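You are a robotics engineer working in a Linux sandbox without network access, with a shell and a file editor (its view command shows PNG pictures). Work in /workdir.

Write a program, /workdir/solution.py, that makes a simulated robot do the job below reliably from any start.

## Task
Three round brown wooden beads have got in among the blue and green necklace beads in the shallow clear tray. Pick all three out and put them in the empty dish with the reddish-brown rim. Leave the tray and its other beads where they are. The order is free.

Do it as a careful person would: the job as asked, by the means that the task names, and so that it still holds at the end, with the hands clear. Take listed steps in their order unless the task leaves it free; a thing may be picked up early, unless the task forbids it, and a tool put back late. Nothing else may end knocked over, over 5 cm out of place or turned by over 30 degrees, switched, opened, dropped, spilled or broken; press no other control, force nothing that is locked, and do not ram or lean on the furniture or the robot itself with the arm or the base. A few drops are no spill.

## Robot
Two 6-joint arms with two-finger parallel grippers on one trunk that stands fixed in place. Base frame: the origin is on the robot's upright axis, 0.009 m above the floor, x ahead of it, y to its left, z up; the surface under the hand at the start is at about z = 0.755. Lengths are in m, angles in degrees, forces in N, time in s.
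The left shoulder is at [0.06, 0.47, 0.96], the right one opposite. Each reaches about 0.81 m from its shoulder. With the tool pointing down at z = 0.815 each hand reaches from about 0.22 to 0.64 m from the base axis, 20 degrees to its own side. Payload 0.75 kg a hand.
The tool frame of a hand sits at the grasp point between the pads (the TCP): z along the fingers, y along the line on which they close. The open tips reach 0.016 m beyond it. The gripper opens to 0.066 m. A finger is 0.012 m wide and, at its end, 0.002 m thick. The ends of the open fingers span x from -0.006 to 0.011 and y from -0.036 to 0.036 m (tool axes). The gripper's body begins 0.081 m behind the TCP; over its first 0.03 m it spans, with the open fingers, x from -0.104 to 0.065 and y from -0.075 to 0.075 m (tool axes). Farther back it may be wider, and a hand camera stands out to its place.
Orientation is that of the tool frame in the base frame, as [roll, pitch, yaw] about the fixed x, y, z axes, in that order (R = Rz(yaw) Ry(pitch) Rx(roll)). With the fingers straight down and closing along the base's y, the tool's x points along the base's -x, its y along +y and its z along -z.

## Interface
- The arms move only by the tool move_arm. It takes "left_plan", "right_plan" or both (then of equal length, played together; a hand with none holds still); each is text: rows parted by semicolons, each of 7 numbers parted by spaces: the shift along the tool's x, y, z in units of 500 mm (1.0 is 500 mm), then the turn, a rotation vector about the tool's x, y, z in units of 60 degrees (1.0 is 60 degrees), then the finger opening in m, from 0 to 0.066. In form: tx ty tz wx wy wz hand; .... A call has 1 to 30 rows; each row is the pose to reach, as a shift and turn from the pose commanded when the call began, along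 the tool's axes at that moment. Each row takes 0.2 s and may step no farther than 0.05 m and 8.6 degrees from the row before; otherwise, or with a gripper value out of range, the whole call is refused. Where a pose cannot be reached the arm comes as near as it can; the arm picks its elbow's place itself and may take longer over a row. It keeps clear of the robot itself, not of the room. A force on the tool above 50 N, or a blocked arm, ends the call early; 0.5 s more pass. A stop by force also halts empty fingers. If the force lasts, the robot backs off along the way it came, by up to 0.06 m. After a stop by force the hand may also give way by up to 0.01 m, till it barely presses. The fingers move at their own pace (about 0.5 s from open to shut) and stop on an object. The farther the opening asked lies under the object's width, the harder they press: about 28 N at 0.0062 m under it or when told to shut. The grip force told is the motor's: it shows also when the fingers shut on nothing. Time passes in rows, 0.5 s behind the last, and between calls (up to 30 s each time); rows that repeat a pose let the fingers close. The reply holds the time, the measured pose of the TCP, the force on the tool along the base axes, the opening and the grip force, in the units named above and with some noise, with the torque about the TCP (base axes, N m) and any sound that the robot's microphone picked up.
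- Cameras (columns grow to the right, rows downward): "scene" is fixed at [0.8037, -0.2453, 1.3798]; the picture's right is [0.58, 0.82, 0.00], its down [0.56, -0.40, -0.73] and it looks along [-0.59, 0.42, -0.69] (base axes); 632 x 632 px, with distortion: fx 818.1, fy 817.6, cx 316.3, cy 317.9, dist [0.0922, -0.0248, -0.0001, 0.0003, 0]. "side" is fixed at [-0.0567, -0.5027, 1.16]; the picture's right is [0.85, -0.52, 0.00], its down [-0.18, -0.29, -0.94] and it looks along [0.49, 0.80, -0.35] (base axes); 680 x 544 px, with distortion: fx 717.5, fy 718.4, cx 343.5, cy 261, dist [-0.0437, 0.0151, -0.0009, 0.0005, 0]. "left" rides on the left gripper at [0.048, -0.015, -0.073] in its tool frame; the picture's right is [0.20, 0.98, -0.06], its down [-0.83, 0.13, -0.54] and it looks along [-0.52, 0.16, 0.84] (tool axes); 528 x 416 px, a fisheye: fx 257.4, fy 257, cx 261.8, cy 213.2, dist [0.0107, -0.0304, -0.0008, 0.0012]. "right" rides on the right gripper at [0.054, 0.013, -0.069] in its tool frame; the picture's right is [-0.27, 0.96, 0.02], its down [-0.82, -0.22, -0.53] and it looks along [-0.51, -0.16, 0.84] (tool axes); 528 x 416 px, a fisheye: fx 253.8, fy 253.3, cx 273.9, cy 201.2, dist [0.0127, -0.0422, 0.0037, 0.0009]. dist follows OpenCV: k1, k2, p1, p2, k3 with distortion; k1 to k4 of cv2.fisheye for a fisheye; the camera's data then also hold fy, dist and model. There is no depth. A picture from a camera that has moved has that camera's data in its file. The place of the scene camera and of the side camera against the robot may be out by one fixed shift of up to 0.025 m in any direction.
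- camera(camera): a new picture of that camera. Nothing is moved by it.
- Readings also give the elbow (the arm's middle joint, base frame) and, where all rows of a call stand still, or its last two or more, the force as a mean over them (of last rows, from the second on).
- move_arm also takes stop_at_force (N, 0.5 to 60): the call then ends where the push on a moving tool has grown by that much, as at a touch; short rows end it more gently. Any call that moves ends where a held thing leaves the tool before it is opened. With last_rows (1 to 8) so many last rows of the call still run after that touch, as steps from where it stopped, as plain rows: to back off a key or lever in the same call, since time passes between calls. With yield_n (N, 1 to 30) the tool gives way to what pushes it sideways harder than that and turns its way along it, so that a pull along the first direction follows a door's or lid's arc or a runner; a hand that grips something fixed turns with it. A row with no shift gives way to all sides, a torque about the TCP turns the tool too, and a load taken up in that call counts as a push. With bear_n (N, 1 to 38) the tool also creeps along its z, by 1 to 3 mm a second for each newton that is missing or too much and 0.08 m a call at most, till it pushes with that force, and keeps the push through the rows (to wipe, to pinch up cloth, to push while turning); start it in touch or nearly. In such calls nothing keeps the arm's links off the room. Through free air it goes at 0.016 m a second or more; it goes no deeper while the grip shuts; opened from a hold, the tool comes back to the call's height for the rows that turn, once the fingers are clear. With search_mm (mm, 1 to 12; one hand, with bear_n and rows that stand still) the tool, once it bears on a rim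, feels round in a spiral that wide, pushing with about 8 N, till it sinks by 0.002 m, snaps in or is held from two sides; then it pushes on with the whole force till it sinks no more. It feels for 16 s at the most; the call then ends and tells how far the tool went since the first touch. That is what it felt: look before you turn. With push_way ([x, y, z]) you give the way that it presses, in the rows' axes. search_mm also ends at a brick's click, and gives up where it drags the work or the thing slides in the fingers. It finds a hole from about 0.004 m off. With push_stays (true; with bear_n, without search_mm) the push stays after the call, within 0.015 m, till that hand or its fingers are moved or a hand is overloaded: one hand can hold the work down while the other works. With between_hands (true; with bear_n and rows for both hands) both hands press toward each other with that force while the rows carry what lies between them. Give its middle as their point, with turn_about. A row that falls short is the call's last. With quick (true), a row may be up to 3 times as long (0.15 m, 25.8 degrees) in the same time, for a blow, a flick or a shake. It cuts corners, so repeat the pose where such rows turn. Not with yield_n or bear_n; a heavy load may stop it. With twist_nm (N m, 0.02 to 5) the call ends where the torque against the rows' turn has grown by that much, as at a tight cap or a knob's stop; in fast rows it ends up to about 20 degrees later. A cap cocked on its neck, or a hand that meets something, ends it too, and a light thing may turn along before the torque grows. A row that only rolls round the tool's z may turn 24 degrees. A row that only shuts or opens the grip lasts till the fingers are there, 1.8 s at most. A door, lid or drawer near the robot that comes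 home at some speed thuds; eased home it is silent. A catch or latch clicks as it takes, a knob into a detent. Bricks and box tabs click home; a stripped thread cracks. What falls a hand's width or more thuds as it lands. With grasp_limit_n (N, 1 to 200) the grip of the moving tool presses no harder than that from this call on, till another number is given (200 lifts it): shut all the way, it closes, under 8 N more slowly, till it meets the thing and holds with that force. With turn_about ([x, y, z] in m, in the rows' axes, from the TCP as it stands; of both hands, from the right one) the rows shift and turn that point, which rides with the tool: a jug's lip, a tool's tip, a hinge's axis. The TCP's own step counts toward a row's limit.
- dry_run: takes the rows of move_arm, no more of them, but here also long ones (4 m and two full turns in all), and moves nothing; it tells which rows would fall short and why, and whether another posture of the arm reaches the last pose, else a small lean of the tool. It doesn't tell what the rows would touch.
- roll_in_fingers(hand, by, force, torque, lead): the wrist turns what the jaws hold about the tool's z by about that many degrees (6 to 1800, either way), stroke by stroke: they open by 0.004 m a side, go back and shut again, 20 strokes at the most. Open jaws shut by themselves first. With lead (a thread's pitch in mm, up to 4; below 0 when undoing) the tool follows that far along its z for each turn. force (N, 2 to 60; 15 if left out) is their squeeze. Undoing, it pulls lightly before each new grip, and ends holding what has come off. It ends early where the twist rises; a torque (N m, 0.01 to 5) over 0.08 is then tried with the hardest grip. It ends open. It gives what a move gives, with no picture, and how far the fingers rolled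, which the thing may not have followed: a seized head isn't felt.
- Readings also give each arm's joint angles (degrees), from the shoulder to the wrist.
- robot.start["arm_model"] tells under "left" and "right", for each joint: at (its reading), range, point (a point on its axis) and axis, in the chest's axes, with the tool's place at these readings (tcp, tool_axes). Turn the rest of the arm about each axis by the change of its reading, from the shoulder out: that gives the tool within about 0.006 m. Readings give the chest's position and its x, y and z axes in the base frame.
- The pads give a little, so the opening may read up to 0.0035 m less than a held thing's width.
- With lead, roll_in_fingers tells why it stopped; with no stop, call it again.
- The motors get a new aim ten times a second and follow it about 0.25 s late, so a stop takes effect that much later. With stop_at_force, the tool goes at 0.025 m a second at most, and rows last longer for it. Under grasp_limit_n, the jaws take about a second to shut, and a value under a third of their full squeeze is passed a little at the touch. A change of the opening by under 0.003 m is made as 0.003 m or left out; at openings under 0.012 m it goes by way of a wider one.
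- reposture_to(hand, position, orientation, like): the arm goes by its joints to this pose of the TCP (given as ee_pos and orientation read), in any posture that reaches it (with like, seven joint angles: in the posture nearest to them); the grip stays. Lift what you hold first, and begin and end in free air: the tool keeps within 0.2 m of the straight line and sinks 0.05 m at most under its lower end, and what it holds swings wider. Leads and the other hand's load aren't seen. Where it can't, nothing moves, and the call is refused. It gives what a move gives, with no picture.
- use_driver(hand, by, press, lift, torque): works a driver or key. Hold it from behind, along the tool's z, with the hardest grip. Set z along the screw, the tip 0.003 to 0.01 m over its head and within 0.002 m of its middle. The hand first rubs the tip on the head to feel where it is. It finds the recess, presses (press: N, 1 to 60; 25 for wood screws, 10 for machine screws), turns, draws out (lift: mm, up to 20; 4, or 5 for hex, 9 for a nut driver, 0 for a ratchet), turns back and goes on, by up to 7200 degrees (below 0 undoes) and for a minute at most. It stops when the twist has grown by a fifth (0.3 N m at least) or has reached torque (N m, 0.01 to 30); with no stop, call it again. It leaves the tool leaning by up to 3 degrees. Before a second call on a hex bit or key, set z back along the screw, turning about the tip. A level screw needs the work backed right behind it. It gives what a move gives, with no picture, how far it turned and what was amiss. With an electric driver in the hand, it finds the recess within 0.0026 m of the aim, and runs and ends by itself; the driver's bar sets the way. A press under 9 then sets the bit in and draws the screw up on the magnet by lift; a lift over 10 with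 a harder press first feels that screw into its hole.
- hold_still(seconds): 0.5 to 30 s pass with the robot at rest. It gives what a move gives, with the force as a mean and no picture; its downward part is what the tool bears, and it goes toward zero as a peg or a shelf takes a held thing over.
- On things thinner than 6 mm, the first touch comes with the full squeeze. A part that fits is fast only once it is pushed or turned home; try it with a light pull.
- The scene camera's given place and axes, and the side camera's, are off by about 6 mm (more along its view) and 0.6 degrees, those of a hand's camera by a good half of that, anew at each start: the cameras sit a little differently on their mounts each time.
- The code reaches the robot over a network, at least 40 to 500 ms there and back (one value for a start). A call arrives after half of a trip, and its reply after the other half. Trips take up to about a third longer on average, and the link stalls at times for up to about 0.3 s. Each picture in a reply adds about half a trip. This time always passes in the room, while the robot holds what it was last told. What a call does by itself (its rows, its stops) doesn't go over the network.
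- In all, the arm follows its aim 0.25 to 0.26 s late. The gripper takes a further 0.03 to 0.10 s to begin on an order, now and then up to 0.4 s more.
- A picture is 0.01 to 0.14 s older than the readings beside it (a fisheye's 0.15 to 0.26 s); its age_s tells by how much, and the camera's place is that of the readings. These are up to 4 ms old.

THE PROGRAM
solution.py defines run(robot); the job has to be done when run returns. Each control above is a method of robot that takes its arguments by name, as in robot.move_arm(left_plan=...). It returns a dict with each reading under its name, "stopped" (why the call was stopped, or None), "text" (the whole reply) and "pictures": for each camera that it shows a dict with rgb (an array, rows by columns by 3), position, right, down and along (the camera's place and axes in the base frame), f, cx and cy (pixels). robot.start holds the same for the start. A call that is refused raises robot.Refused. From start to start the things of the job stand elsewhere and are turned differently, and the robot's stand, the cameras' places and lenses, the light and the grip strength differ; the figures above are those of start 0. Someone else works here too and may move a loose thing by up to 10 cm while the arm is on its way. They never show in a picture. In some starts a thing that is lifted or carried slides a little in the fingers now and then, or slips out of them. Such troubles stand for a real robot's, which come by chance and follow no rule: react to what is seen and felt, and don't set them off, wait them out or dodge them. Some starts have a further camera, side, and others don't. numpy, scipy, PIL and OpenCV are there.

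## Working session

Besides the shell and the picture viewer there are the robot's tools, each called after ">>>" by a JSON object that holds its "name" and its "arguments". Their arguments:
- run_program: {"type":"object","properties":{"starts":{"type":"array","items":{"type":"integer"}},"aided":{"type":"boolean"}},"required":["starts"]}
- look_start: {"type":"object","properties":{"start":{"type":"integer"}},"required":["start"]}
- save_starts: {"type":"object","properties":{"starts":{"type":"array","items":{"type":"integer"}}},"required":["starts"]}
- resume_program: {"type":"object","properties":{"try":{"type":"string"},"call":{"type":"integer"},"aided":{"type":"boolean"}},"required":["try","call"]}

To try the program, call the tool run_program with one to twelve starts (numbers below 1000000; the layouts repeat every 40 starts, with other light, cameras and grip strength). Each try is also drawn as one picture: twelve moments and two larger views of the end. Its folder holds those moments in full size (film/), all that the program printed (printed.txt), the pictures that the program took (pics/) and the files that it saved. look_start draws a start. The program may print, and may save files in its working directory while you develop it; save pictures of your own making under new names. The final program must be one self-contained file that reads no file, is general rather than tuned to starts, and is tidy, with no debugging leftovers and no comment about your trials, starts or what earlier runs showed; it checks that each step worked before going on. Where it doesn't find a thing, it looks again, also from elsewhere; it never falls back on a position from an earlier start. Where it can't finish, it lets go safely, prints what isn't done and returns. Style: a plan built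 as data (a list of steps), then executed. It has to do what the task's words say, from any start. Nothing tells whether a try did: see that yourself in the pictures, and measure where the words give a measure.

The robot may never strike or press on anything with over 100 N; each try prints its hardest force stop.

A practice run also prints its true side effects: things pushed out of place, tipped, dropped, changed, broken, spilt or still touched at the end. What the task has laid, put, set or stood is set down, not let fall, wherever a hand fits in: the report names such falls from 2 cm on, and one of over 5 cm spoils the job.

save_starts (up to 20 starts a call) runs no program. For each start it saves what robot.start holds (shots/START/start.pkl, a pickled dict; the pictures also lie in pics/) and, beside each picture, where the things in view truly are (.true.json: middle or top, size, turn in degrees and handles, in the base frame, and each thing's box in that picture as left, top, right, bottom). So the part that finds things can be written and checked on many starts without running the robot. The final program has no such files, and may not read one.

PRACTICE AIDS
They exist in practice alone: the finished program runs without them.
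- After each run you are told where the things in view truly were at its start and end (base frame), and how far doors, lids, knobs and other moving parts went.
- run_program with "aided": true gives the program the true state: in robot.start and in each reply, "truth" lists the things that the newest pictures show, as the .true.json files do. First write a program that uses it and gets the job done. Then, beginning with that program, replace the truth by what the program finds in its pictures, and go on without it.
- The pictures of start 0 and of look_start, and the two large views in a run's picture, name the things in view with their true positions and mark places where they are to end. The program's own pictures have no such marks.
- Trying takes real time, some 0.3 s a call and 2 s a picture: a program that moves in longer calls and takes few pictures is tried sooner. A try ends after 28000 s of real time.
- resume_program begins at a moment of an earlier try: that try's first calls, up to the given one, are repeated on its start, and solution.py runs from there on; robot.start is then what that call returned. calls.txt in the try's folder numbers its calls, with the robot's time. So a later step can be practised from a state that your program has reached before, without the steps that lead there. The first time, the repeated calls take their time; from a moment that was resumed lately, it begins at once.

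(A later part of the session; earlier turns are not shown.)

```bash
cd /workdir && sed -n 1,520p solution.py
```

```text
"""Pick the three wooden beads out of the clear tray and set them down in the brown-rimmed dish.

All cameras together give rough places. The working arm then calibrates itself on its own
fingertips and on the beads, plans each grasp around the tray's walls and the other beads, and
closes in under its hand camera. Lengths are in metres, angles in radians.
"""
from collections import Counter, deque, namedtuple
from copy import copy
from functools import partial
from itertools import chain, combinations, cycle, product

import cv2
import numpy as np
from scipy import ndimage
from scipy.optimize import least_squares, linear_sum_assignment, lsq_linear
from scipy.spatial.transform import Rotation

DEG = np.pi / 180
UP = np.array([0.0, 0.0, 1.0])

# Rough sizes of the things; the pictures and touch refine them.
BEAD_COUNT = 3
BEAD_WIDTH = 0.0177
TRAY_LENGTHS, TRAY_WIDTHS = (5.0, 6.0), (3.7, 4.5)  # in bead widths
TRAY_RIM = 0.0047  # above a wooden bead's middle
DISH_RIM = 0.015  # likewise
DISH_DEPTH = 0.021
DISH_RADII = (0.044, 0.064)
BENCH_HEIGHTS = np.arange(0.5, 1.05, 0.004)

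# The robot. Tool frame: z along the fingers, y along their closing line.
OPEN = 0.066
EMPTY_GAP = 0.0125  # fingers that shut farther hold no wooden bead
TIP_Z = 0.016
TIP_X = (-0.00154, 0.00825)
TIP_THICKNESS = 0.00186
EDGE_SLOPE, FACE_SLOPE, BACK_SLOPE, BACK_EDGE_SLOPE = 0.3465, 0.0926, 0.4254, 0.2046
PINCH = np.array([np.mean(TIP_X), 0.0, 0.012])  # where the middle of a held bead belongs
HAND_SPHERES = np.array([[0, 0.055, -0.095, 0.03], [0, -0.055, -0.095, 0.03],
                         [-0.085, 0, -0.125, 0.035], [0, 0, -0.14, 0.04], [0, 0, -0.2, 0.045]])
STAND_FRONT, STAND_TOP = 0.18, 0.835
TOOL_DOWN = np.diag([-1.0, 1.0, -1.0])
JOINTS = [0, 1, 3, 4, 5, 6]  # the readings that move
RANGE_MARGIN = 1.7 * DEG  # friction stops a joint this far short of its range's end
LEAST_FOLD = 8 * DEG  # half the elbow's bend
MOST_ROLL = 125 * DEG
PLAY = np.array([0.12, 0, 0.42, 0.2, 0.25, 0.2]) * DEG  # how far friction keeps each joint behind its aim
PLAY_PER_REACH = np.array([0, 2.3, 0, 0, 0, 0]) * DEG
REVERSAL_COSTS = np.array([1, 25, 8, 1, 3, 0])
ARM_LEEWAY = np.array([1.5, 1.5, 1.5, 3, 2.5, 3, 0.25, 0.25, 0.25]) * DEG  # likely size of an arm's errors
PLACE_LEEWAY = 0.005  # and how far they are likely to displace the tool

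# The way of working.
GRIP_FORCE = 15
CARRY_HEIGHT = 0.043
RELEASE = 0.008  # how much wider than a bead the fingers open in the dish
RING_SEEN, TRAY_SEEN = 0.2, 0.33  # least scores
MOST_MISSES = 16
LOOKOUT_HEIGHT = 0.28
LOOKOUTS = [(0.24, 0), (0.36, 40), (0.3, -25), (0.42, 15)]  # distance from the shoulder, degrees inward
# Viewpoints: distance of the fingers, side lean and roll in degrees.
CALIBRATION_VIEWS = [(0.12, 0, 0), (0.08, 0, -60), (0.08, -18, -20), (0.065, 0, 0), (0.08, 18, 20), (0.08, 0, 60)]
SURVEY_VIEWS = [(0.075, 0, -50), (0.075, 0, 0), (0.075, 0, 50)]
RUN_UP = 0.05
# Stages of closing in from there: distance to go, and the miss allowed along the tool's axes.
APPROACH = [(0.03, (0.003, 0.003, 0.006)), (0.015, (0.0012, 0.001, 0.003)),
            (0.007, (0.0015, 0.0015, 0.003)), (0.0, (0.0018, 0.0018, 0.0012))]
LENIENCES = np.linspace(1, 1.8, 7)  # the allowed miss grows with each move at a stage
MOST_SHORTFALL = 0.011  # if these moves fall short by more in all, something is in the way

Pose = namedtuple("Pose", "place axes")


class Miss(Exception):
    """A step did not work out."""


# ---------------------------------------------------------------- geometry

def unit(vectors):
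    vectors = np.asarray(vectors, float)
    return vectors / np.linalg.norm(vectors, axis=-1, keepdims=True)


def length(vectors):
    return np.linalg.norm(vectors, axis=-1)


def apart(a, b):
    """Distance as seen from above."""
    return length(np.asarray(a)[..., :2] - np.asarray(b)[..., :2])


def at_height(place, height):
    return np.r_[place[:2], height]


def cross_axes(way):
    """Two unit vectors at right angles to a direction and to each other."""
    first = unit(np.cross(way, np.eye(3)[np.argmin(np.abs(way))]))
    return np.array([first, np.cross(unit(way), first)])


def turn(vectors):
    return Rotation.from_rotvec(vectors).as_matrix()


def turn_vector(matrix):
    return Rotation.from_matrix(matrix).as_rotvec()


def orthonormal(matrix):
    u, _, v = np.linalg.svd(matrix)
    return u @ v


def risk(room):
    """Cost of passing something at this distance."""
    return np.logaddexp(0, (0.0005 - room) / 0.0008)


def crossing(starts, throughs):
    """The point nearest to some lines, and its greatest distance from them."""
    starts = np.asarray(starts)
    across = np.array([np.eye(3) - np.outer(way, way) for way in unit(throughs - starts)])
    point = np.linalg.lstsq(across.sum(0), np.einsum("nij,nj->i", across, starts), rcond=None)[0]
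    return point, length(np.einsum("nij,nj->ni", across, point - starts)).max()


def circle(count):
    angles = np.arange(count) * 2 * np.pi / count
    return np.c_[np.cos(angles), np.sin(angles)]


def best_circle(points, low, high, tolerance):
    """Middle, radius and inliers of the circle that most of the points lie on, or None."""
    if len(points) < 8:
        return None
    trios = points[np.random.default_rng(0).integers(len(points), size=(120, 3))]
    lhs = 2 * (trios[:, 1:] - trios[:, :1])
    rhs = (trios[:, 1:] ** 2 - trios[:, :1] ** 2).sum(2)
    sound = np.abs(np.linalg.det(lhs)) > 1e-3 * high ** 2
    middles = np.linalg.solve(lhs[sound], rhs[sound, :, None])[..., 0]
    radii = length(trios[sound, 0] - middles)
    sound = (radii > low) & (radii < high)
    if not sound.any():
        return None
    misses = length(points - middles[sound, None]) - radii[sound, None]
    miss = misses[np.argmin(np.minimum(misses ** 2, tolerance ** 2).sum(1))]
    for _ in range(3):
        on = np.abs(miss) < tolerance
        if on.sum() < 8:
            return None
        fit = np.linalg.lstsq(np.c_[2 * points[on], np.ones(on.sum())],
                              (points[on] ** 2).sum(1), rcond=None)[0]
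        middle, radius = fit[:2], length(points[on] - fit[:2]).mean()
        miss = length(points - middle) - radius
    return (middle, radius, on) if low < radius < high else None


# ---------------------------------------------------------------- pictures

class View:
    """A picture with its camera. Colours are given relative to the bench top."""

    def __init__(self, picture):
        self.place = np.array(picture["position"], float)
        self.axes = orthonormal(np.array([picture[k] for k in ("right", "down", "along")], float).T)
        self.f = float(picture["f"])
        self.focal = np.array([self.f, picture.get("fy", self.f)])
        self.centre = np.array([picture["cx"], picture["cy"]], float)
        self.dist = np.array(picture.get("dist", np.zeros(5)), float)
        self.fisheye = picture.get("model") == "fisheye"
        rgb = np.asarray(picture["rgb"], np.float32)
        some = rgb[::4, ::4].reshape(-1, 3)
        light = some.mean(1)
        bench = some[(light > 0.5 * np.percentile(light, 95)) & (some.max(1) < 252)]
        self.rgb = rgb / (np.median(bench if len(bench) > 50 else some, axis=0) + 1)

    def at(self, pose):
        """The same picture with the camera at another pose."""
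        view = copy(self)
        view.place, view.axes = pose
        return view

    def _bent(self, angle):
        return angle * np.polyval([*self.dist[3::-1], 1], angle * angle)

    def ray(self, pixel):
        """Direction in which a pixel looks."""
        xy = (np.asarray(pixel, float) - self.centre) / self.focal
        if self.fisheye:
            r = max(length(xy), 1e-9)
            angles = np.linspace(0, 1.3, 700)
            angle = np.interp(r, np.maximum.accumulate(self._bent(angles)), angles)
            return self.axes @ np.r_[xy * np.sin(angle) / r, np.cos(angle)]
        xy = cv2.undistortPoints(xy.reshape(1, 1, 2), np.eye(3), self.dist).ravel()
        return self.axes @ unit(np.r_[xy, 1])

    def pixels(self, rays):
        """Pixels that look in the given directions."""
        x, y, z = np.moveaxis(np.asarray(rays, float) @ self.axes, -1, 0)
        if self.fisheye:
            r = np.maximum(np.hypot(x, y), 1e-12)
            angle = np.arctan2(r, z)
            gain = np.where(angle < 1.3, self._bent(angle), 10 * angle) / r
            u, v = x * gain, y * gain
        else:
            z = np.maximum(z, 1e-6)
            x, y = np.clip(x / z, -1, 1), np.clip(y / z, -1, 1)
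            k1, k2, p1, p2, k3 = self.dist
            r2 = x * x + y * y
            gain = 1 + r2 * (k1 + r2 * (k2 + r2 * k3))
            u = x * gain + 2 * p1 * x * y + p2 * (r2 + 2 * x * x)
            v = y * gain + 2 * p2 * x * y + p1 * (r2 + 2 * y * y)
        return np.stack([u, v], -1) * self.focal + self.centre

    def on_level(self, ray, height):
        return self.place + ray * (height - self.place[2]) / min(ray[2], -1e-3)

    def map_pixels(self, middle, span, cell):
        """Pixels of a level square grid around a point; rows go along y, columns along x."""
        steps = np.arange(-round(span / cell), round(span / cell) + 1) * cell
        x, y = np.meshgrid(steps, steps)
        return self.pixels(middle + np.stack([x, y, 0 * x], -1) - self.place)


def take_view(robot, camera):
    return View(robot.camera(camera=camera)["pictures"][camera])


def sample(image, pixels):
    pixels = np.asarray(pixels, np.float32)
    grid = pixels.reshape(-1, pixels.shape[-2], 2)
    values = cv2.remap(image, grid[..., 0], grid[..., 1], cv2.INTER_LINEAR)
    return values.reshape(pixels.shape[:-1] + image.shape[2:])


def log_colours(view):
    return np.moveaxis(np.log(cv2.GaussianBlur(view.rgb, (0, 0), 0.7) + 0.05), -1, 0)


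# A round brown patch: direction, half angle, share of its outline seen, and whether it stands free.
Disc = namedtuple("Disc", "ray angle support free")


def fit_disc(view, brown, ray, radius):
    """Refine a disc on its outline; gives direction, radius in pixels and support, or None."""
    spokes = circle(48)
    for spread in (0.6, 0.25):
        across = cross_axes(ray) / view.f
        low, high = radius * (1 - 0.6 * spread) - 0.5, radius * (1 + spread) + 1
        steps = np.arange(low - 2.5, high + 2.5, 0.25)
        pixels = view.pixels(ray + (spokes[:, None] * steps[:, None]) @ across)
        colour, tint = sample(view.rgb, pixels), sample(brown, pixels)
        slope = length(ndimage.gaussian_filter1d(colour, 2, axis=1, order=1))[:, 8:-8]
        inner, outer = tint[:, :-16], tint[:, 16:]
        edge = slope >= ndimage.maximum_filter1d(slope, 5, axis=1)
        edge &= (inner > 0.25) & (colour[:, 16:].mean(2) > 0.3)
        edge[:, [0, -1]] = False
        strength = edge * slope * np.clip(inner - outer - 0.08, 0, 0.3)
        outline = (spokes * steps[8:-8][strength.argmax(1), None])[strength.max(1) > 5e-4]
        found = best_circle(outline, low, high, 0.35 + 0.025 * radius)
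        if found is None:
            return None
        middle, radius, on = found
        ray = unit(ray + middle @ across)
    face = ray + (spokes[:, None] * radius * np.array([[0.25], [0.5], [0.7]])) @ across
    if (sample(brown, view.pixels(face)) > 0.27).mean() < 0.45:
        return None
    return ray, radius, on.sum() / len(spokes)


def find_discs(view, support):
    """All round brown patches of a bead's possible size in the picture."""
    smallest, largest = 3.5, 34.0
    r, g, b = log_colours(view)
    brown = np.minimum(r - b, 3.5 * np.minimum(r - g, g - b))
    mask = brown > 0.3
    holes = ndimage.label(~mask)[0]
    mask |= (np.bincount(holes.ravel()) < 90)[holes]
    depth = cv2.distanceTransform(mask.astype(np.uint8), cv2.DIST_L2, 5)
    peaks = (depth >= ndimage.maximum_filter(depth, 5)) & (depth > 0.55 * smallest) & (depth < largest)
    rows, columns = np.nonzero(peaks)
    discs, tried = [], []
    for i in np.argsort(-depth[rows, columns])[:600]:
        pixel, size = np.array([columns[i], rows[i]], float), float(depth[rows[i], columns[i]])
        if any(np.hypot(*(pixel - other)) < reach for other, reach in tried):
            continue
        tried.append((pixel, size))
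        found = fit_disc(view, brown, view.ray(pixel), max(size, smallest))
        if found is None:
            continue
        ray, radius, share = found
        if share < support or not smallest <= radius <= largest:
            continue
        if all(length(ray - disc.ray) > 0.6 * disc.angle for disc in discs):
            cores = ndimage.label(depth > min(0.5 * radius, 0.9 * size))[0]
            free = (cores == cores[rows[i], columns[i]]).sum() < 4.5 * radius ** 2
            discs.append(Disc(ray, np.arctan(radius / view.f), share, free))
            tried.append((view.pixels(ray), 0.9 * radius))
    return discs


def disc_on_level(view, disc, height):
    """Place and width of a disc if its middle lies at the given height."""
    place = view.on_level(disc.ray, height)
    return place, 2 * np.sin(disc.angle) * length(place - view.place)


def beads_in(view, height, width, support):
    """Place and disc of each brown patch that has a wooden bead's size at that height."""
    found = [(*disc_on_level(view, disc, height), disc) for disc in find_discs(view, support)]
    return [(place, disc) for place, size, disc in found if 0.8 < size / width < 1.22]


def trace_bead(view, place, width):
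    """A bead's place, corrected across the line of sight by its dark outline, or None.
    Unlike the search by colour, this also works in the hand's shadow."""
    cell, half, spokes = 0.00025, 70, circle(48)
    across = cross_axes(place - view.place) * cell
    grid = np.mgrid[-half:half + 1, -half:half + 1].T
    patch = np.log(sample(view.rgb, view.pixels(place - view.place + grid @ across)) + 0.1)
    slopes = np.dstack(np.gradient(cv2.GaussianBlur(patch[..., 1:].mean(2), (0, 0), 1.5))[::-1])

    def rises(middles, radii):
        """How much lighter it gets straight outward, for each middle, radius and spoke."""
        slope = sample(slopes, half + middles[..., None, None, :] + radii[:, None, None] * spokes)
        return (slope * spokes).sum(-1) - np.abs((slope * spokes[:, ::-1] * [1, -1]).sum(-1))

    middles, radii = np.mgrid[-20:21, -20:21].reshape(2, -1).T, width / 2 / cell + np.arange(-3, 4)
    scores = np.sqrt(np.maximum(rises(middles, radii), 0.01)).sum(-1)
    i, j = np.unravel_index(scores.argmax(), scores.shape)
    bulges = np.arange(-4, 4.1, 0.25)
    rise = rises(middles[i], radii[j] + bulges)
    bulge = bulges[rise.argmax(0)]
    clear = (rise.max(0) > 0.03) & (np.abs(bulge) < bulges[-1])
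    red, _, blue = np.median(sample(patch, half + middles[i] + 0.45 * radii[j] * spokes), axis=0)
    if clear.mean() < 0.5 or red - blue < 0.04:
        return None
    x, y = spokes.T
    terms, weights = np.c_[x, y, x * x, y * y, x * y], clear * np.minimum(rise.max(0) / 0.08, 1)
    fit = least_squares(lambda p: np.r_[weights * (terms @ p - bulge), 0.5 * p[2:]], np.zeros(5), loss="soft_l1").x
    return place + (middles[i] + fit[:2]) @ across


def in_workspace(places):
    places = np.asarray(places)
    return (places[..., 0] > 0.15) & (places[..., 0] < 1.0) & (np.abs(places[..., 1]) < 0.9)


Group = namedtuple("Group", "middle score")


def find_bead_groups(views, heights, ignored):
    """Groups of beads at any of the heights, scored by how well the cameras agree on them.
    For each view, ignored lists the rings within which nothing counts."""
    seen = [(i, view, disc) for i, (view, rings) in enumerate(zip(views, ignored))
            for disc in find_discs(view, 0.5) if disc.free
            if all(apart(view.on_level(disc.ray, ring.middle[2]), ring.middle) > ring.radius for ring in rings)]
    if not seen:
        return []
    camera = np.array([i for i, _, _ in seen])
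    support = np.array([disc.support for _, _, disc in seen])
    groups = []
    for height in heights:
        places, widths = map(np.array, zip(*[disc_on_level(v, d, height) for _, v, d in seen]))
        weights = support * in_workspace(places) * np.exp(-0.5 * (np.log(widths / BEAD_WIDTH) / 0.15) ** 2)
        for seed in places[weights > 0.3]:
            near = (apart(places, seed) < 0.09) & (weights > 0.2)
            parts = [near & (camera == i) for i in np.unique(camera[near])]
            middles = np.array([places[part].mean(0) for part in parts])
            votes = np.array([np.sort(weights[part])[-BEAD_COUNT:].sum() for part in parts])
            middle = votes @ middles / votes.sum()
            groups.append(Group(middle, votes @ np.exp(-0.5 * (apart(middles, middle) / 0.03) ** 2)))
    return groups


# The dish's rim: middle, radius and the share of it that was seen.
Ring = namedtuple("Ring", "middle radius score")


def find_ring(view, middle, span, cell, radii=DISH_RADII):
    """Best reddish ring with a pale inside, in the level plane through middle."""
    r, g, b = log_colours(view)
    red = np.clip((r - g - 0.06) / 0.12, 0, 1) * (r > np.log(0.38)) * (r - b > 0.8 * (r - g))
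    flat = sample(red.astype(np.float32), view.map_pixels(middle, span + radii[1], cell))
    flat = cv2.morphologyEx(flat, cv2.MORPH_TOPHAT, np.ones((int(0.014 / cell) | 1,) * 2, np.uint8))
    half = int(radii[1] / cell) + 4
    distance = np.hypot(*np.mgrid[-half:half + 1, -half:half + 1]) * cell

    def band(radius):
        weights = np.exp(-0.5 * ((distance - radius) / (0.0003 + 0.5 * cell)) ** 2)
        return (weights / weights.sum()).astype(np.float32)

    best = Ring(middle, radii[0], 0.0)
    for radius in np.arange(radii[0], radii[1], 0.6 * cell):
        scores = cv2.filter2D(flat, -1, band(radius) - band(radius - 0.004 - cell),
                              borderType=cv2.BORDER_CONSTANT)
        _, score, _, at = cv2.minMaxLoc(scores)
        if score > best.score:
            best = Ring(middle + np.r_[(np.array(at) - len(flat) // 2) * cell, 0], radius, score)
    return best


def bare_bench(view):
    """Mask of the pixels well away from the black fingers and the wooden beads."""
    r, g, b = log_colours(view)
    hidden = ((g < np.log(0.45)) | (r - b > 0.3)).astype(np.uint8)
    hidden = cv2.morphologyEx(hidden, cv2.MORPH_OPEN, np.ones((9, 9), np.uint8))
    return 1 - cv2.dilate(hidden, np.ones((7, 7), np.uint8)).astype(np.float32)


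def blend(views, feature, middle, span, cell):
    """Mean over the views of a feature image, mapped onto a level grid."""
    total, count = 0, 0.3
    for view in views:
        pixels = view.map_pixels(middle, span, cell)
        seen = sample(bare_bench(view), pixels)
        total, count = total + seen * sample(feature(view), pixels), count + seen
    return total / count


def thin_lines(view):
    """Strength of the fine dark or bright lines by which a clear rim shows."""
    grey = np.log(cv2.GaussianBlur(view.rgb.mean(2), (0, 0), 0.6) + 0.05)
    smooth = cv2.medianBlur(cv2.medianBlur(grey, 5), 5)
    return np.clip((smooth - grey) / 0.07, 0, 1) + 0.4 * np.clip((grey - smooth) / 0.05, 0, 1)


def blueness(view):
    r, g, b = log_colours(view)
    tint = np.clip(((g + b) / 2 - r) * 300 + 128, 0, 255).astype(np.uint8)
    return np.clip((tint.astype(np.float32) - cv2.medianBlur(tint, 61)) / 40, -0.2, 1)


Tray = namedtuple("Tray", "corners score")


def find_tray(views, middle, bead_width):
    """Best rectangle of thin lines around middle, in the level plane through it."""
    cell = 0.0008
    lines = cv2.GaussianBlur(blend(views, thin_lines, middle, 0.105, cell), (0, 0), 0.8)
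    lines -= cv2.GaussianBlur(lines, (0, 0), 5)
    mid = len(lines) // 2
    lengths, widths = (np.arange(int(low * bead_width / cell), int(high * bead_width / cell) + 1)
                       for low, high in (TRAY_LENGTHS, TRAY_WIDTHS))

    def side_pairs(image, extent, distances):
        along = np.sqrt(np.maximum(cv2.blur(image, (int(extent), 1)), 0))
        return np.stack([np.roll(along, d // 2, 0) + np.roll(along, d // 2 - d, 0) for d in distances])

    def best_at(degrees):
        matrix = cv2.getRotationMatrix2D((mid, mid), float(degrees), 1)
        image = cv2.warpAffine(lines, matrix, lines.shape)
        long_sides = side_pairs(image, lengths[0], widths)
        short_sides = side_pairs(image.T.copy(), widths[0], lengths).transpose(0, 2, 1)
        top, left = mid - widths[0] // 2, mid - lengths[0] // 2
        scores = (long_sides.max(0) + short_sides.max(0))[top:-top, left:-left]
        row, column = np.add(np.unravel_index(scores.argmax(), scores.shape), (top, left))
        size = np.array([lengths[short_sides[:, row, column].argmax()],
                         widths[long_sides[:, row, column].argmax()]])
        corners = [column, row] - size // 2 + size * np.array([[0, 0], [1, 0], [1, 1], [0, 1]])
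        corners = middle + np.c_[(corners - mid) @ matrix[:, :2] * cell, np.zeros(4)]
        return Tray(corners, scores.max() / 4)

    rough = max(np.arange(0, 180, 2.0), key=lambda degrees: best_at(degrees).score)
    return max((best_at(rough + step) for step in np.arange(-1.5, 2, 0.5)), key=lambda tray: tray.score)


def find_small_beads(views, middle):
    """The blue and green beads on the floor through middle, as rows of x, y, z and radius."""
    cell = 0.0005
    tint = blend(views, blueness, middle + 0.0035 * UP, 0.07, cell)
    depth = cv2.distanceTransform((cv2.GaussianBlur(tint, (0, 0), 1.2) > 0.33).astype(np.uint8),
                                  cv2.DIST_L2, 5) * cell
    spheres = []
    while depth.max() > 0.0015 and len(spheres) < 40:
        _, radius, _, at = cv2.minMaxLoc(depth)
        radius = float(np.clip(radius, 0.0028, 0.005))
        spheres.append([*(middle[:2] + (np.array(at) - len(depth) // 2) * cell), middle[2] + radius, radius])
        cv2.circle(depth, at, round(1.4 * radius / cell), 0, -1)
    return np.reshape(spheres, (-1, 4))


def rose_with_hand(before, after, middle):
    """Whether the small beads around middle kept their place in the picture rather than on the bench."""
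    def pattern(view):
        return np.maximum(blend([view], blueness, middle, 0.05, 0.001) - 0.2, 0)

    def likeness(a, b):
        return cv2.matchTemplate(a, b[5:-5, 5:-5], cv2.TM_CCORR).max() / (np.linalg.norm(a) * np.linalg.norm(b) + 5)

    stayed, rose = (likeness(pattern(before), pattern(view))
                    for view in (after, after.at(Pose(before.place, before.axes))))
    return rose > stayed + 0.2


def finger_outline(gap, side):
    """Points and tangents of a fingertip's outline as the hand camera sees it, in the tool frame."""
    back = np.linspace(0.002, 0.028, 10)
    edges = [((TIP_X[1], TIP_THICKNESS), (BACK_EDGE_SLOPE, BACK_SLOPE, -1), back, 1),
             ((TIP_X[0], 0), (1, 0, 0), np.linspace(0.0012, np.ptp(TIP_X) - 0.0012, 6), 1),
             ((TIP_X[0], 0), (-EDGE_SLOPE, FACE_SLOPE, -1), back, -1)]
    points = [[x, y + gap / 2, TIP_Z] + np.outer(steps, way) for (x, y), way, steps, _ in edges]
    tangents = [np.tile(way, (len(steps), 1)) * sense * side for _, way, steps, sense in edges]
    return np.concatenate(points) * [1, side, 1], np.concatenate(tangents) * [1, side, 1]


def fit_fingers(view, gap):
    """Shift and turn of a hand camera (given in the tool frame) that fit its fingertips, or None."""
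    def project(points, change):
        return view.pixels((points - view.place - change[:3]) @ turn(change[3:]))

    def misses(change):
        return np.concatenate([((project(points, change) - found) * normals).sum(1)
                               for points, found, normals in edges])

    grey = view.rgb.mean(2)
    capped = np.minimum(grey, 0.7)
```

```bash
cd /workdir && sed -n 520,940p solution.py
```

```text
    capped = np.minimum(grey, 0.7)
    shifts = np.mgrid[-42:43:1.5, -42:43:1.5].reshape(2, -1).T[:, None]
    steps = np.arange(-5, 5.1, 0.1)
    change, leeway = np.zeros(6), np.array([0.003] * 3 + [0.3 * DEG] * 3)
    for round_ in range(3):
        edges = []
        for side in (-1, 1):
            points, tangents = finger_outline(gap, side)
            pixels = project(points, change)
            normals = unit(project(points + 1e-4 * tangents, change) - pixels)[:, ::-1] * [1, -1]
            if round_ == 0:
                contrast = (sample(capped, pixels + shifts + 2 * normals)
                            - sample(capped, pixels + shifts - 2 * normals))
                pixels = pixels + shifts[contrast.mean(1).argmax()]
            profiles = sample(grey, pixels[:, None] + normals[:, None] * steps[:, None])
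            rise = ndimage.gaussian_filter1d(profiles, 7, axis=1, order=1)
            clear = profiles[:, -1] - profiles[:, 0] > 0.3
            if clear.sum() < 15:
                return None
            found = pixels + normals * steps[rise.argmax(1), None]
            edges.append((points[clear], found[clear], normals[clear]))
        change = least_squares(lambda c: np.r_[misses(c) / 0.3, c / leeway], change,
                               loss="soft_l1", f_scale=2, x_scale=leeway).x
    return change if np.percentile(np.abs(misses(change)), 80) < 0.7 else None


# ---------------------------------------------------------------- the arm

class Arm:
    """One arm with its hand camera. Places are calibrated ones; an attitude is the tool's
    lean away from the shoulder, its lean to the side and its roll."""

    def __init__(self, robot, hand):
        model, chest = robot.start["arm_model"][hand], np.array(robot.start["chest position"])
        self.robot, self.hand = robot, hand
        self.zero = np.radians(model["at"])[JOINTS]
        self.lowest, self.highest = np.radians(model["range"])[JOINTS].T
        self.pivots = chest + np.array(model["point"])[JOINTS]
        self.spins = unit(np.array(model["axis"])[JOINTS])
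        self.tool = Pose(chest + model["tcp"], orthonormal(np.transpose(model["tool_axes"])))
        self.shoulder, elbow, wrist = self.pivots[[1, 2, 4]]
        self.links = length(elbow - self.shoulder) + length(wrist - elbow)
        self.least_rise = np.arcsin(unit(elbow - self.shoulder)[2]) + self.zero[1] - self.highest[1] + RANGE_MARGIN
        self.wrist = (wrist - self.tool.place) @ self.tool.axes  # in the tool frame
        view = View(robot.start["pictures"][hand])
        self.told_mount = Pose((view.place - self.tool.place) @ self.tool.axes, self.tool.axes.T @ view.axes)
        self.mount = self.told_mount
        self.errors = np.zeros(9)  # of the joints' readings, and of the camera's turn about the pinch point
        self.joints = self.zero
        self.aim = Pose(self.tool.place, TOOL_DOWN)  # the pose last commanded
        self.slack = np.zeros(6)  # how far the aim leads to overcome the joints' friction
        self.opening, self.gap = OPEN, robot.start[hand + "_finger_gap"]

    def chain(self, joints):
        """The tool's pose at these joint angles, and its rates of change with them."""
        axes, shift, pivots, spins = np.eye(3), np.zeros(3), [], []
        for pivot, spin, step in zip(self.pivots, self.spins, turn(self.spins * (joints - self.zero)[:, None])):
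            pivots.append(axes @ pivot + shift)
            spins.append(axes @ spin)
            shift, axes = shift + axes @ (pivot - step @ pivot), axes @ step
        place = axes @ self.tool.place + shift
        return Pose(place, axes @ self.tool.axes), np.c_[np.cross(spins, place - pivots), spins].T

    def forward(self, joints):
        return self.chain(joints)[0]

    def inverse(self, pose, joints):
        for _ in range(40):
            (place, axes), rates = self.chain(joints)
            miss = np.r_[pose.place - place, turn_vector(pose.axes @ axes.T)]
            if length(miss) < 1e-6:
                break
            step = np.linalg.solve(rates.T @ rates + 1e-5 * np.eye(6), rates.T @ miss)
            joints = joints + step / max(1, length(step) / 0.2)
        return joints

    def corrected(self, joints, errors):
        """The tool's pose at these joint readings, given their errors."""
        return self.forward(joints + errors[:6])

    def camera(self, joints, errors):
        place, axes = self.corrected(joints, errors)
        turned = axes @ turn(errors[6:])
        return Pose(place + axes @ PINCH + turned @ (self.mount.place - PINCH), turned @ self.mount.axes)

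    def pinch(self):
        place, axes = self.corrected(self.joints, self.errors)
        return Pose(place + axes @ PINCH, axes)

    def polar(self, point):
        """Distance and bearing from the shoulder's upright axis, and height."""
        x, y = point[:2] - self.shoulder[:2]
        return np.array([np.hypot(x, y), np.arctan2(y, x), point[2]])

    def point(self, distance, bearing, height):
        return np.r_[self.shoulder[:2] + distance * np.array([np.cos(bearing), np.sin(bearing)]), height]

    def axes(self, point, attitudes):
        lean, side, roll = np.transpose(attitudes)
        return (turn(self.polar(point)[1] * UP) @ turn(np.stack([side, -lean, 0 * lean], -1))
                @ TOOL_DOWN @ turn(np.multiply.outer(roll, UP)))

    def attitude(self, pose):
        local = turn(-self.polar(pose.place)[1] * UP) @ pose.axes
        x, y, z = local[:, 2]
        lean, side = np.array([x, y]) / np.sinc(np.arctan2(np.hypot(x, y), -z) / np.pi)
        rolled = self.axes(pose.place, (lean, side, 0)).T @ pose.axes
        return np.array([lean, side, np.arctan2(rolled[1, 0], rolled[0, 0])])

    def strain(self, places, axes):
        """Cost of these poses of the pinch point: it grows as the elbow straightens and the upper arm
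        nears its lowest, and is infinite unless they are well within the joints' ranges."""
        fingers = axes[..., 2]
        wrist = places + axes @ (self.wrist - PINCH) - self.shoulder
        fold = np.arccos(np.minimum(length(wrist) / self.links, 0.999))
        rise = np.arcsin(unit(wrist)[..., 2])
        outward, slope = (fingers * unit(wrist * [1, 1, 0])).sum(-1), rise - fold
        along_forearm = outward * np.cos(slope) + fingers[..., 2] * np.sin(slope)
        below_forearm = outward * np.sin(slope) - fingers[..., 2] * np.cos(slope)
        spare = rise + fold - self.least_rise + self.errors[1]
        able = (fold > LEAST_FOLD) & (spare > 0) & (below_forearm > 0.3) & (along_forearm > -0.45)
        return np.where(able, 0.008 / fold ** 2 + 0.3 * np.exp(-spare / (0.8 * DEG)), np.inf)

    def hand_room(self, places, axes, floor):
        """Distance of the gripper's body from a floor and from the robot's stand."""
        spheres = np.r_[HAND_SPHERES, [[*self.mount.place - 0.018 * self.mount.axes[:, 2], 0.015]]]
        x, _, z = np.moveaxis(places[..., None] + axes @ spheres[:, :3].T, -2, 0)
        stand = np.hypot(np.maximum(x - STAND_FRONT, 0), np.maximum(z - STAND_TOP, 0))
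        return (np.minimum(z - floor, stand - 0.012) - spheres[:, 3]).min(-1)

    def facing(self, point, standoff=0.0, side=0.0, roll=0.0):
        """The pose that points the fingers at a point from a distance, as upright and as near to the
        given side lean and roll as the arm allows, or None."""
        changes = np.mgrid[-40:57:2, -24:25:6, -75:76:15].reshape(3, -1).T * DEG
        attitudes = changes + (0, side, roll)
        axes = self.axes(point, attitudes)
        places = point - standoff * axes[..., 2]
        room = self.hand_room(places, axes, point[2])
        costs = changes ** 2 @ (1, 2, 0.5) + risk(room / 8) + self.strain(places, axes)
        costs[(room < 0) | (np.abs(attitudes[:, 2]) > MOST_ROLL)] = np.inf
        return Pose(places[costs.argmin()], axes[costs.argmin()]) if costs.min() < np.inf else None

    def joints_for(self, pose, near):
        tool = Pose(pose.place - pose.axes @ PINCH, pose.axes)
        return self.inverse(tool, near + self.errors[:6]) - self.errors[:6]

    def arc(self, pose, shares):
        """Poses at shares of the way to a pose, on an arc around the shoulder."""
        start, end = (np.r_[self.polar(p.place), self.attitude(p)] for p in (self.pinch(), pose))
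        states = start + np.outer(shares, end - start)
        places = [self.point(*state[:3]) for state in states]
        return [Pose(place, self.axes(place, state[3:])) for place, state in zip(places, states)]

    def steps_to(self, pose, stride, swing):
        """How many steps of a given length and angle it takes to a pose."""
        if pose is None:
            raise Miss("the place is out of reach")
        now = self.pinch()
        angles = np.r_[self.polar(pose.place)[1] - self.polar(now.place)[1], self.attitude(pose) - self.attitude(now)]
        return 1 + int(max(length(pose.place - now.place) / stride, length(angles) / swing))

    def go(self, pose, pace=0.02):
        """Bring the pinch point smoothly to a pose."""
        phases = np.linspace(0, np.pi, self.steps_to(pose, pace, 4.5 * DEG) + 2)[1:]
        path = [self.joints]
        for waypoint in self.arc(pose, (1 - np.cos(phases)) / 2):
            path.append(self.joints_for(waypoint, path[-1]))
        self.drive(path, 15)

    def glide(self, pose):
        """Go to a pose without sinking under it, in short legs that each make good the last one's sag."""
        shares = np.linspace(0, 1, self.steps_to(pose, 0.07, 30 * DEG) + 1)[1:]
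        for place, axes in self.arc(pose, shares):
            sag = pose.place[2] - self.pinch().place[2]
            if sag > 0.008:
                self.shift(sag * UP, pace=0.008)
            self.go(Pose(at_height(place, max(place[2], pose.place[2])), axes), pace=0.009)

    def nudge(self, pose, tolerance):
        """A short, exact move. A joint that reverses lands less surely, so a little of the attitude,
        and of the tolerance along the tool's axes, is given up to keep the joints going their way
        and within their ranges."""
        exact = self.joints_for(pose, self.joints) - self.joints
        rates = self.chain(self.joints + self.errors[:6])[1]
        weighted = np.r_[3 * (rates[:3].T @ pose.axes / tolerance).T, rates[3:] / (0.6 * DEG)]

        def option(signs):
            spare = signs * (np.where(signs > 0, self.highest, self.lowest) - self.joints) - RANGE_MARGIN
            fit = lsq_linear(weighted * signs, weighted @ exact, (0, np.maximum(spare, 1e-6)), method="bvls")
            return 2 * fit.cost + REVERSAL_COSTS @ (self.slack * signs <= 0), fit.x * signs

        step = min(map(option, np.array(list(product((-1, 1), repeat=6)))), key=lambda costed: costed[0])[1]
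        self.drive(self.joints + np.outer((0, 0.2, 0.65, 1), step), 100)

    def drive(self, path, keenness):
        """Follow a path of joint angles, with the aim leading each joint by what friction takes."""
        slackened, aims = self.forward(self.joints + self.slack), []
        shift, twist = self.aim.place - slackened.place, self.aim.axes @ slackened.axes.T
        for joints, step in zip(path[1:], np.diff(path, axis=0)):
            place, axes = self.forward(joints)
            play = PLAY + PLAY_PER_REACH * apart(place + axes @ self.wrist, self.shoulder)
            self.slack = np.clip(self.slack + keenness * step, -play, play)
            place, axes = self.forward(np.clip(joints + self.slack, self.lowest, self.highest))
            aims.append(Pose(place + shift, twist @ axes))
        self.follow(aims + aims[-1:] * 2)

    def shift(self, way, pace=0.02):
        place, axes = self.pinch()
        self.go(Pose(place + way, axes), pace)

    def set_fingers(self, opening):
        self.opening = opening
        self.follow([self.aim] * 2)

    def follow(self, aims):
        """Send a path of the tool's poses as rows of allowed length."""
        path = [self.aim]
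        for aim in aims:
            place, axes = path[-1]
            shift, twist = aim.place - place, turn_vector(axes.T @ aim.axes)
            rows = 1 + int(max(length(shift) / 0.045, length(twist) / (7.5 * DEG)))
            path += [Pose(place + share * shift, axes @ turn(share * twist)) for share in np.arange(1, rows + 1) / rows]
        for first in range(1, len(path), 28):
            self.send(path[first:first + 28])

    def send(self, aims):
        origin = self.aim
        rows = [[*(place - origin.place) @ origin.axes / 0.5, *turn_vector(origin.axes.T @ axes) / (60 * DEG),
                 self.opening] for place, axes in aims]
        plan = "; ".join(" ".join(f"{value:.6f}" for value in row) for row in rows)
        reply = self.robot.move_arm(**{self.hand + "_plan": plan}, grasp_limit_n=GRIP_FORCE)
        reached = Pose(np.array(reply[self.hand + "_ee_pos"]),
                       Rotation.from_euler("xyz", reply[self.hand + "_orientation"], degrees=True).as_matrix())
        self.joints = self.inverse(reached, np.radians(reply[self.hand + "_joint angles"])[JOINTS])
        self.aim, self.gap = aims[-1], reply[self.hand + "_finger_gap"]
        if reply["stopped"]:
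            self.aim, self.slack = reached, np.zeros(6)
            raise Miss(reply["stopped"])
        if self.opening == 0 and not self.holding():
            raise Miss("there is no bead between the fingers")

    def holding(self):
        return self.opening == 0 and self.gap > EMPTY_GAP

    def look(self):
        """A new view from the hand camera, at its calibrated place."""
        view = take_view(self.robot, self.hand)
        axes = view.axes @ self.told_mount.axes.T
        self.joints = self.inverse(Pose(view.place - axes @ self.told_mount.place, axes), self.joints)
        return view.at(self.camera(self.joints, self.errors))


# Beads seen in one view: the arm's joint angles, the beads' numbers, their rays in camera axes and half angles.
Sighting = namedtuple("Sighting", "joints numbers rays angles")


def pair_up(seen, known):
    """Indices of the seen and the known places that match under a common shift, and that shift."""
    def under(shift):
        gaps = np.minimum(apart(seen[:, None] + shift, known), 0.008)
        rows, columns = linear_sum_assignment(gaps)
        close = gaps[rows, columns] < 0.008
        return gaps[rows, columns].sum() + 0.15 * length(shift[:2]), rows[close], columns[close], shift

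    return min((under(k - s) for s in seen for k in known), key=lambda pairing: pairing[0])[1:]


def fit_beads(arm, sightings, places, width, leeway):
    """The beads' places and width, and the arm's errors within their leeway, that fit all sightings."""
    def ray_misses(x):
        sideways, sizes = [], []
        for joints, numbers, rays, angles in sightings:
            camera = arm.camera(joints, arm.errors + x[:9] * leeway)
            towards = x[10:].reshape(-1, 3)[numbers] - camera.place
            sideways.append(towards - rays @ camera.axes.T * length(towards)[:, None])
            sizes.append(2 * np.sin(angles) * length(towards) - x[9])
        return np.concatenate(sideways), np.concatenate(sizes)

    def misses(x):
        sideways, sizes = ray_misses(x)
        heights, joints = x[12::3], sightings[0].joints
        displacement = arm.corrected(joints, arm.errors + x[:9] * leeway).place - arm.forward(joints).place
        return np.r_[sideways.ravel() / 0.0002, sizes / 0.0005, (heights - heights.mean()) / 0.0004,
                     (x[9] - width) / 0.0008, displacement / PLACE_LEEWAY, x[:9]]

    x = least_squares(misses, np.r_[np.zeros(9), width, places.ravel()], loss="soft_l1", f_scale=3,
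                      x_scale="jac", max_nfev=60).x
    scatter = np.percentile(length(ray_misses(x)[0]), 90)
    return x[10:].reshape(-1, 3), x[9], arm.errors + x[:9] * leeway, scatter


# ---------------------------------------------------------------- room for the fingers

def balls(middles, radius):
    middles = np.reshape(middles, (-1, 3))
    return np.c_[middles, np.full(len(middles), radius)]


def wall_balls(rim):
    """Small balls that fill the wall under the points of a rim."""
    return balls([rim - depth * UP for depth in (0, 0.004, 0.008)], 0.0008)


def tray_rim(tray):
    return np.concatenate([np.linspace(a, b, 45) for a, b in zip(tray.corners, np.roll(tray.corners, 1, 0))])


def dish_rim(dish):
    return dish.middle + np.c_[circle(150) * dish.radius, np.zeros(150)]


def finger_room(places, axes, gaps, obstacles):
    """For each pose of the pinch point, the least distance from the obstacles (balls) to the wedges
    that the fingers sweep between the two gaps."""
    x, y, z = np.moveaxis((obstacles[:, :3] - places[:, None]) @ axes + PINCH, -1, 0)
    back = np.maximum(TIP_Z - z, 0)
    outside = np.stack([
        (np.abs(x - PINCH[0]) - np.ptp(TIP_X) / 2 - EDGE_SLOPE * back) / np.hypot(1, EDGE_SLOPE),
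        np.maximum(min(gaps) / 2 - np.abs(y),
                   (np.abs(y) - max(gaps) / 2 - TIP_THICKNESS - BACK_SLOPE * back) / np.hypot(1, BACK_SLOPE)),
        z - TIP_Z], -1)
    distances = length(np.maximum(outside, 0)) + np.minimum(outside.max(-1), 0)
    return (distances - obstacles[:, 3]).min(1, initial=1)


# The bead's place, the tool's axes, the bead's offset from the pinch point along them, and the opening.
Grasp = namedtuple("Grasp", "cost bead axes offset opening")


def best_grasp(arm, bead, width, walls, neighbours, failed):
    """The grasp of a bead that has no wall between the fingers, leaves the most room to the walls
    and to the groups of neighbouring beads, and is unlike the grasps that failed, or None."""
    attitudes = np.mgrid[-28:57:4, -30:31:6, -120:121:10].reshape(3, -1).T * DEG
    axes = arm.axes(bead, attitudes)
    room = arm.hand_room(bead, axes, bead[2])
    awkwardness = attitudes ** 2 @ (0.35, 0.35, 0.015) + axes[:, 2, 1] ** 2 + risk(room / 8)
    for grasp in failed:
        if length(grasp.bead - bead) < width / 2:
            awkwardness += 0.2 + 0.5 * np.exp(-4 * ((axes - grasp.axes) ** 2).sum((1, 2)))
    able = np.isfinite(arm.strain(bead, axes) + arm.strain(bead - RUN_UP * axes[..., 2], axes)) & (room > 0)
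    if not able.any():
        return None
    awkwardness, axes = awkwardness[able], axes[able]
    walls, *neighbours = (group[apart(group, bead) < 0.04] for group in (walls, *neighbours))
    grasps = []
    for across, deeper, margin in product((-0.002, 0, 0.002), (0, 0.0015), (0.0017, 0.0028, 0.004)):
        offset, opening = np.array([across, 0, -deeper]), width + 2 * margin
        places = bead - axes @ offset
        tips = np.array(list(product(TIP_X, (-opening / 2, opening / 2), [TIP_Z]))) - PINCH
        floor_room = places[:, 2] + (axes[:, 2] @ tips.T).min(1) - bead[2] + width / 2
        costs = awkwardness + 0.5 * risk(floor_room) + 2 * risk(margin) + 50 * abs(across) - 70 * deeper
        costs += np.maximum(arm.strain(places, axes), arm.strain(places - RUN_UP * axes[..., 2], axes))
        costs += 2 * risk(finger_room(places, axes, (0, opening), walls))
        for group in neighbours:
            costs += risk(finger_room(places, axes, (width, opening), group))
        grasps.append(Grasp(costs.min(), bead, axes[costs.argmin()], offset, opening))
    return min(grasps, key=lambda grasp: grasp.cost)


def free_spot(arm, dish, others, width):
    """The pose that puts a bead on the dish's floor, or None. It is within easy reach, clear of
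    the rim and of the beads already there, and leaves such spots for the beads still to come."""
    offsets = np.concatenate([circle(16) * dish.radius * share for share in (0.2, 0.33, 0.45)])
    poses = list(filter(None, (arm.facing(dish.middle + [*offset, width / 2 - DISH_DEPTH]) for offset in offsets)))
    if not poses:
        return None
    spots, axes = map(np.array, zip(*poses))

    def crowding(obstacles):
        return risk(finger_room(spots, axes, (0, width + RELEASE), obstacles) / 3)

    costs = arm.strain(spots, axes) + 2 * crowding(wall_balls(dish_rim(dish))) + crowding(balls(others, width / 2))
    clashes = np.array([crowding(balls(spot, width / 2)) for spot in spots])
    orders = np.transpose(list(product(range(len(spots)), repeat=max(1, BEAD_COUNT - len(others)))))
    totals = costs[orders].sum(0) + sum(clashes[first, later] for first, later in combinations(orders, 2))
    return poses[orders[0, totals.argmin()]]
# ---------------------------------------------------------------- the steps

class Job:
    """What is known so far."""

    def __init__(self, robot):
        self.robot = robot
        self.arms = [Arm(robot, hand) for hand in ("left", "right")]
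        self.arm = None  # the working one
        self.out_of_reach = Counter()  # how often, for each arm
        self.calibrated = False
        self.level_shift = 0.0  # from the heights that the other cameras give to the working arm's
        self.lookouts = chain([None], cycle(LOOKOUTS))
        self.searched = deque(maxlen=2)  # rings within which the hand camera lately found no bead
        self.group = None  # middle of the beads to be fetched next
        self.beads = np.zeros((0, 3))
        self.width = BEAD_WIDTH
        self.tray = self.dish = self.walls = self.small_beads = self.grasp = self.spot = None
        self.tried = []  # grasps
        self.extra_depth = 0.0  # how much farther off than they look the beads have proved to be
        self.in_dish = []

    def holding(self):
        return self.arm is not None and self.arm.holding()

    def loose(self, place):
        return apart(place, self.dish.middle) > self.dish.radius - self.width / 4

    def heights(self):
        return [self.group[2]] if self.calibrated else BENCH_HEIGHTS


def go_to_lookout(job, arm, lookout):
    """Take an arm high over its own side of the bench."""
    distance, inward = lookout
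    height = arm.tool.place[2]
    if job.group is not None:
        height = max(job.group[2] - min(job.level_shift, 0) + LOOKOUT_HEIGHT, STAND_TOP + 0.08)
    if arm.pinch().place[2] < height - 0.08:
        reach, bearing, _ = arm.polar(arm.pinch().place)
        arm.go(arm.facing(arm.point(min(reach, 0.5), bearing, height)))
    arm.go(arm.facing(arm.point(distance, -inward * DEG * np.sign(arm.shoulder[1]), height)))


def look_around(job):
```

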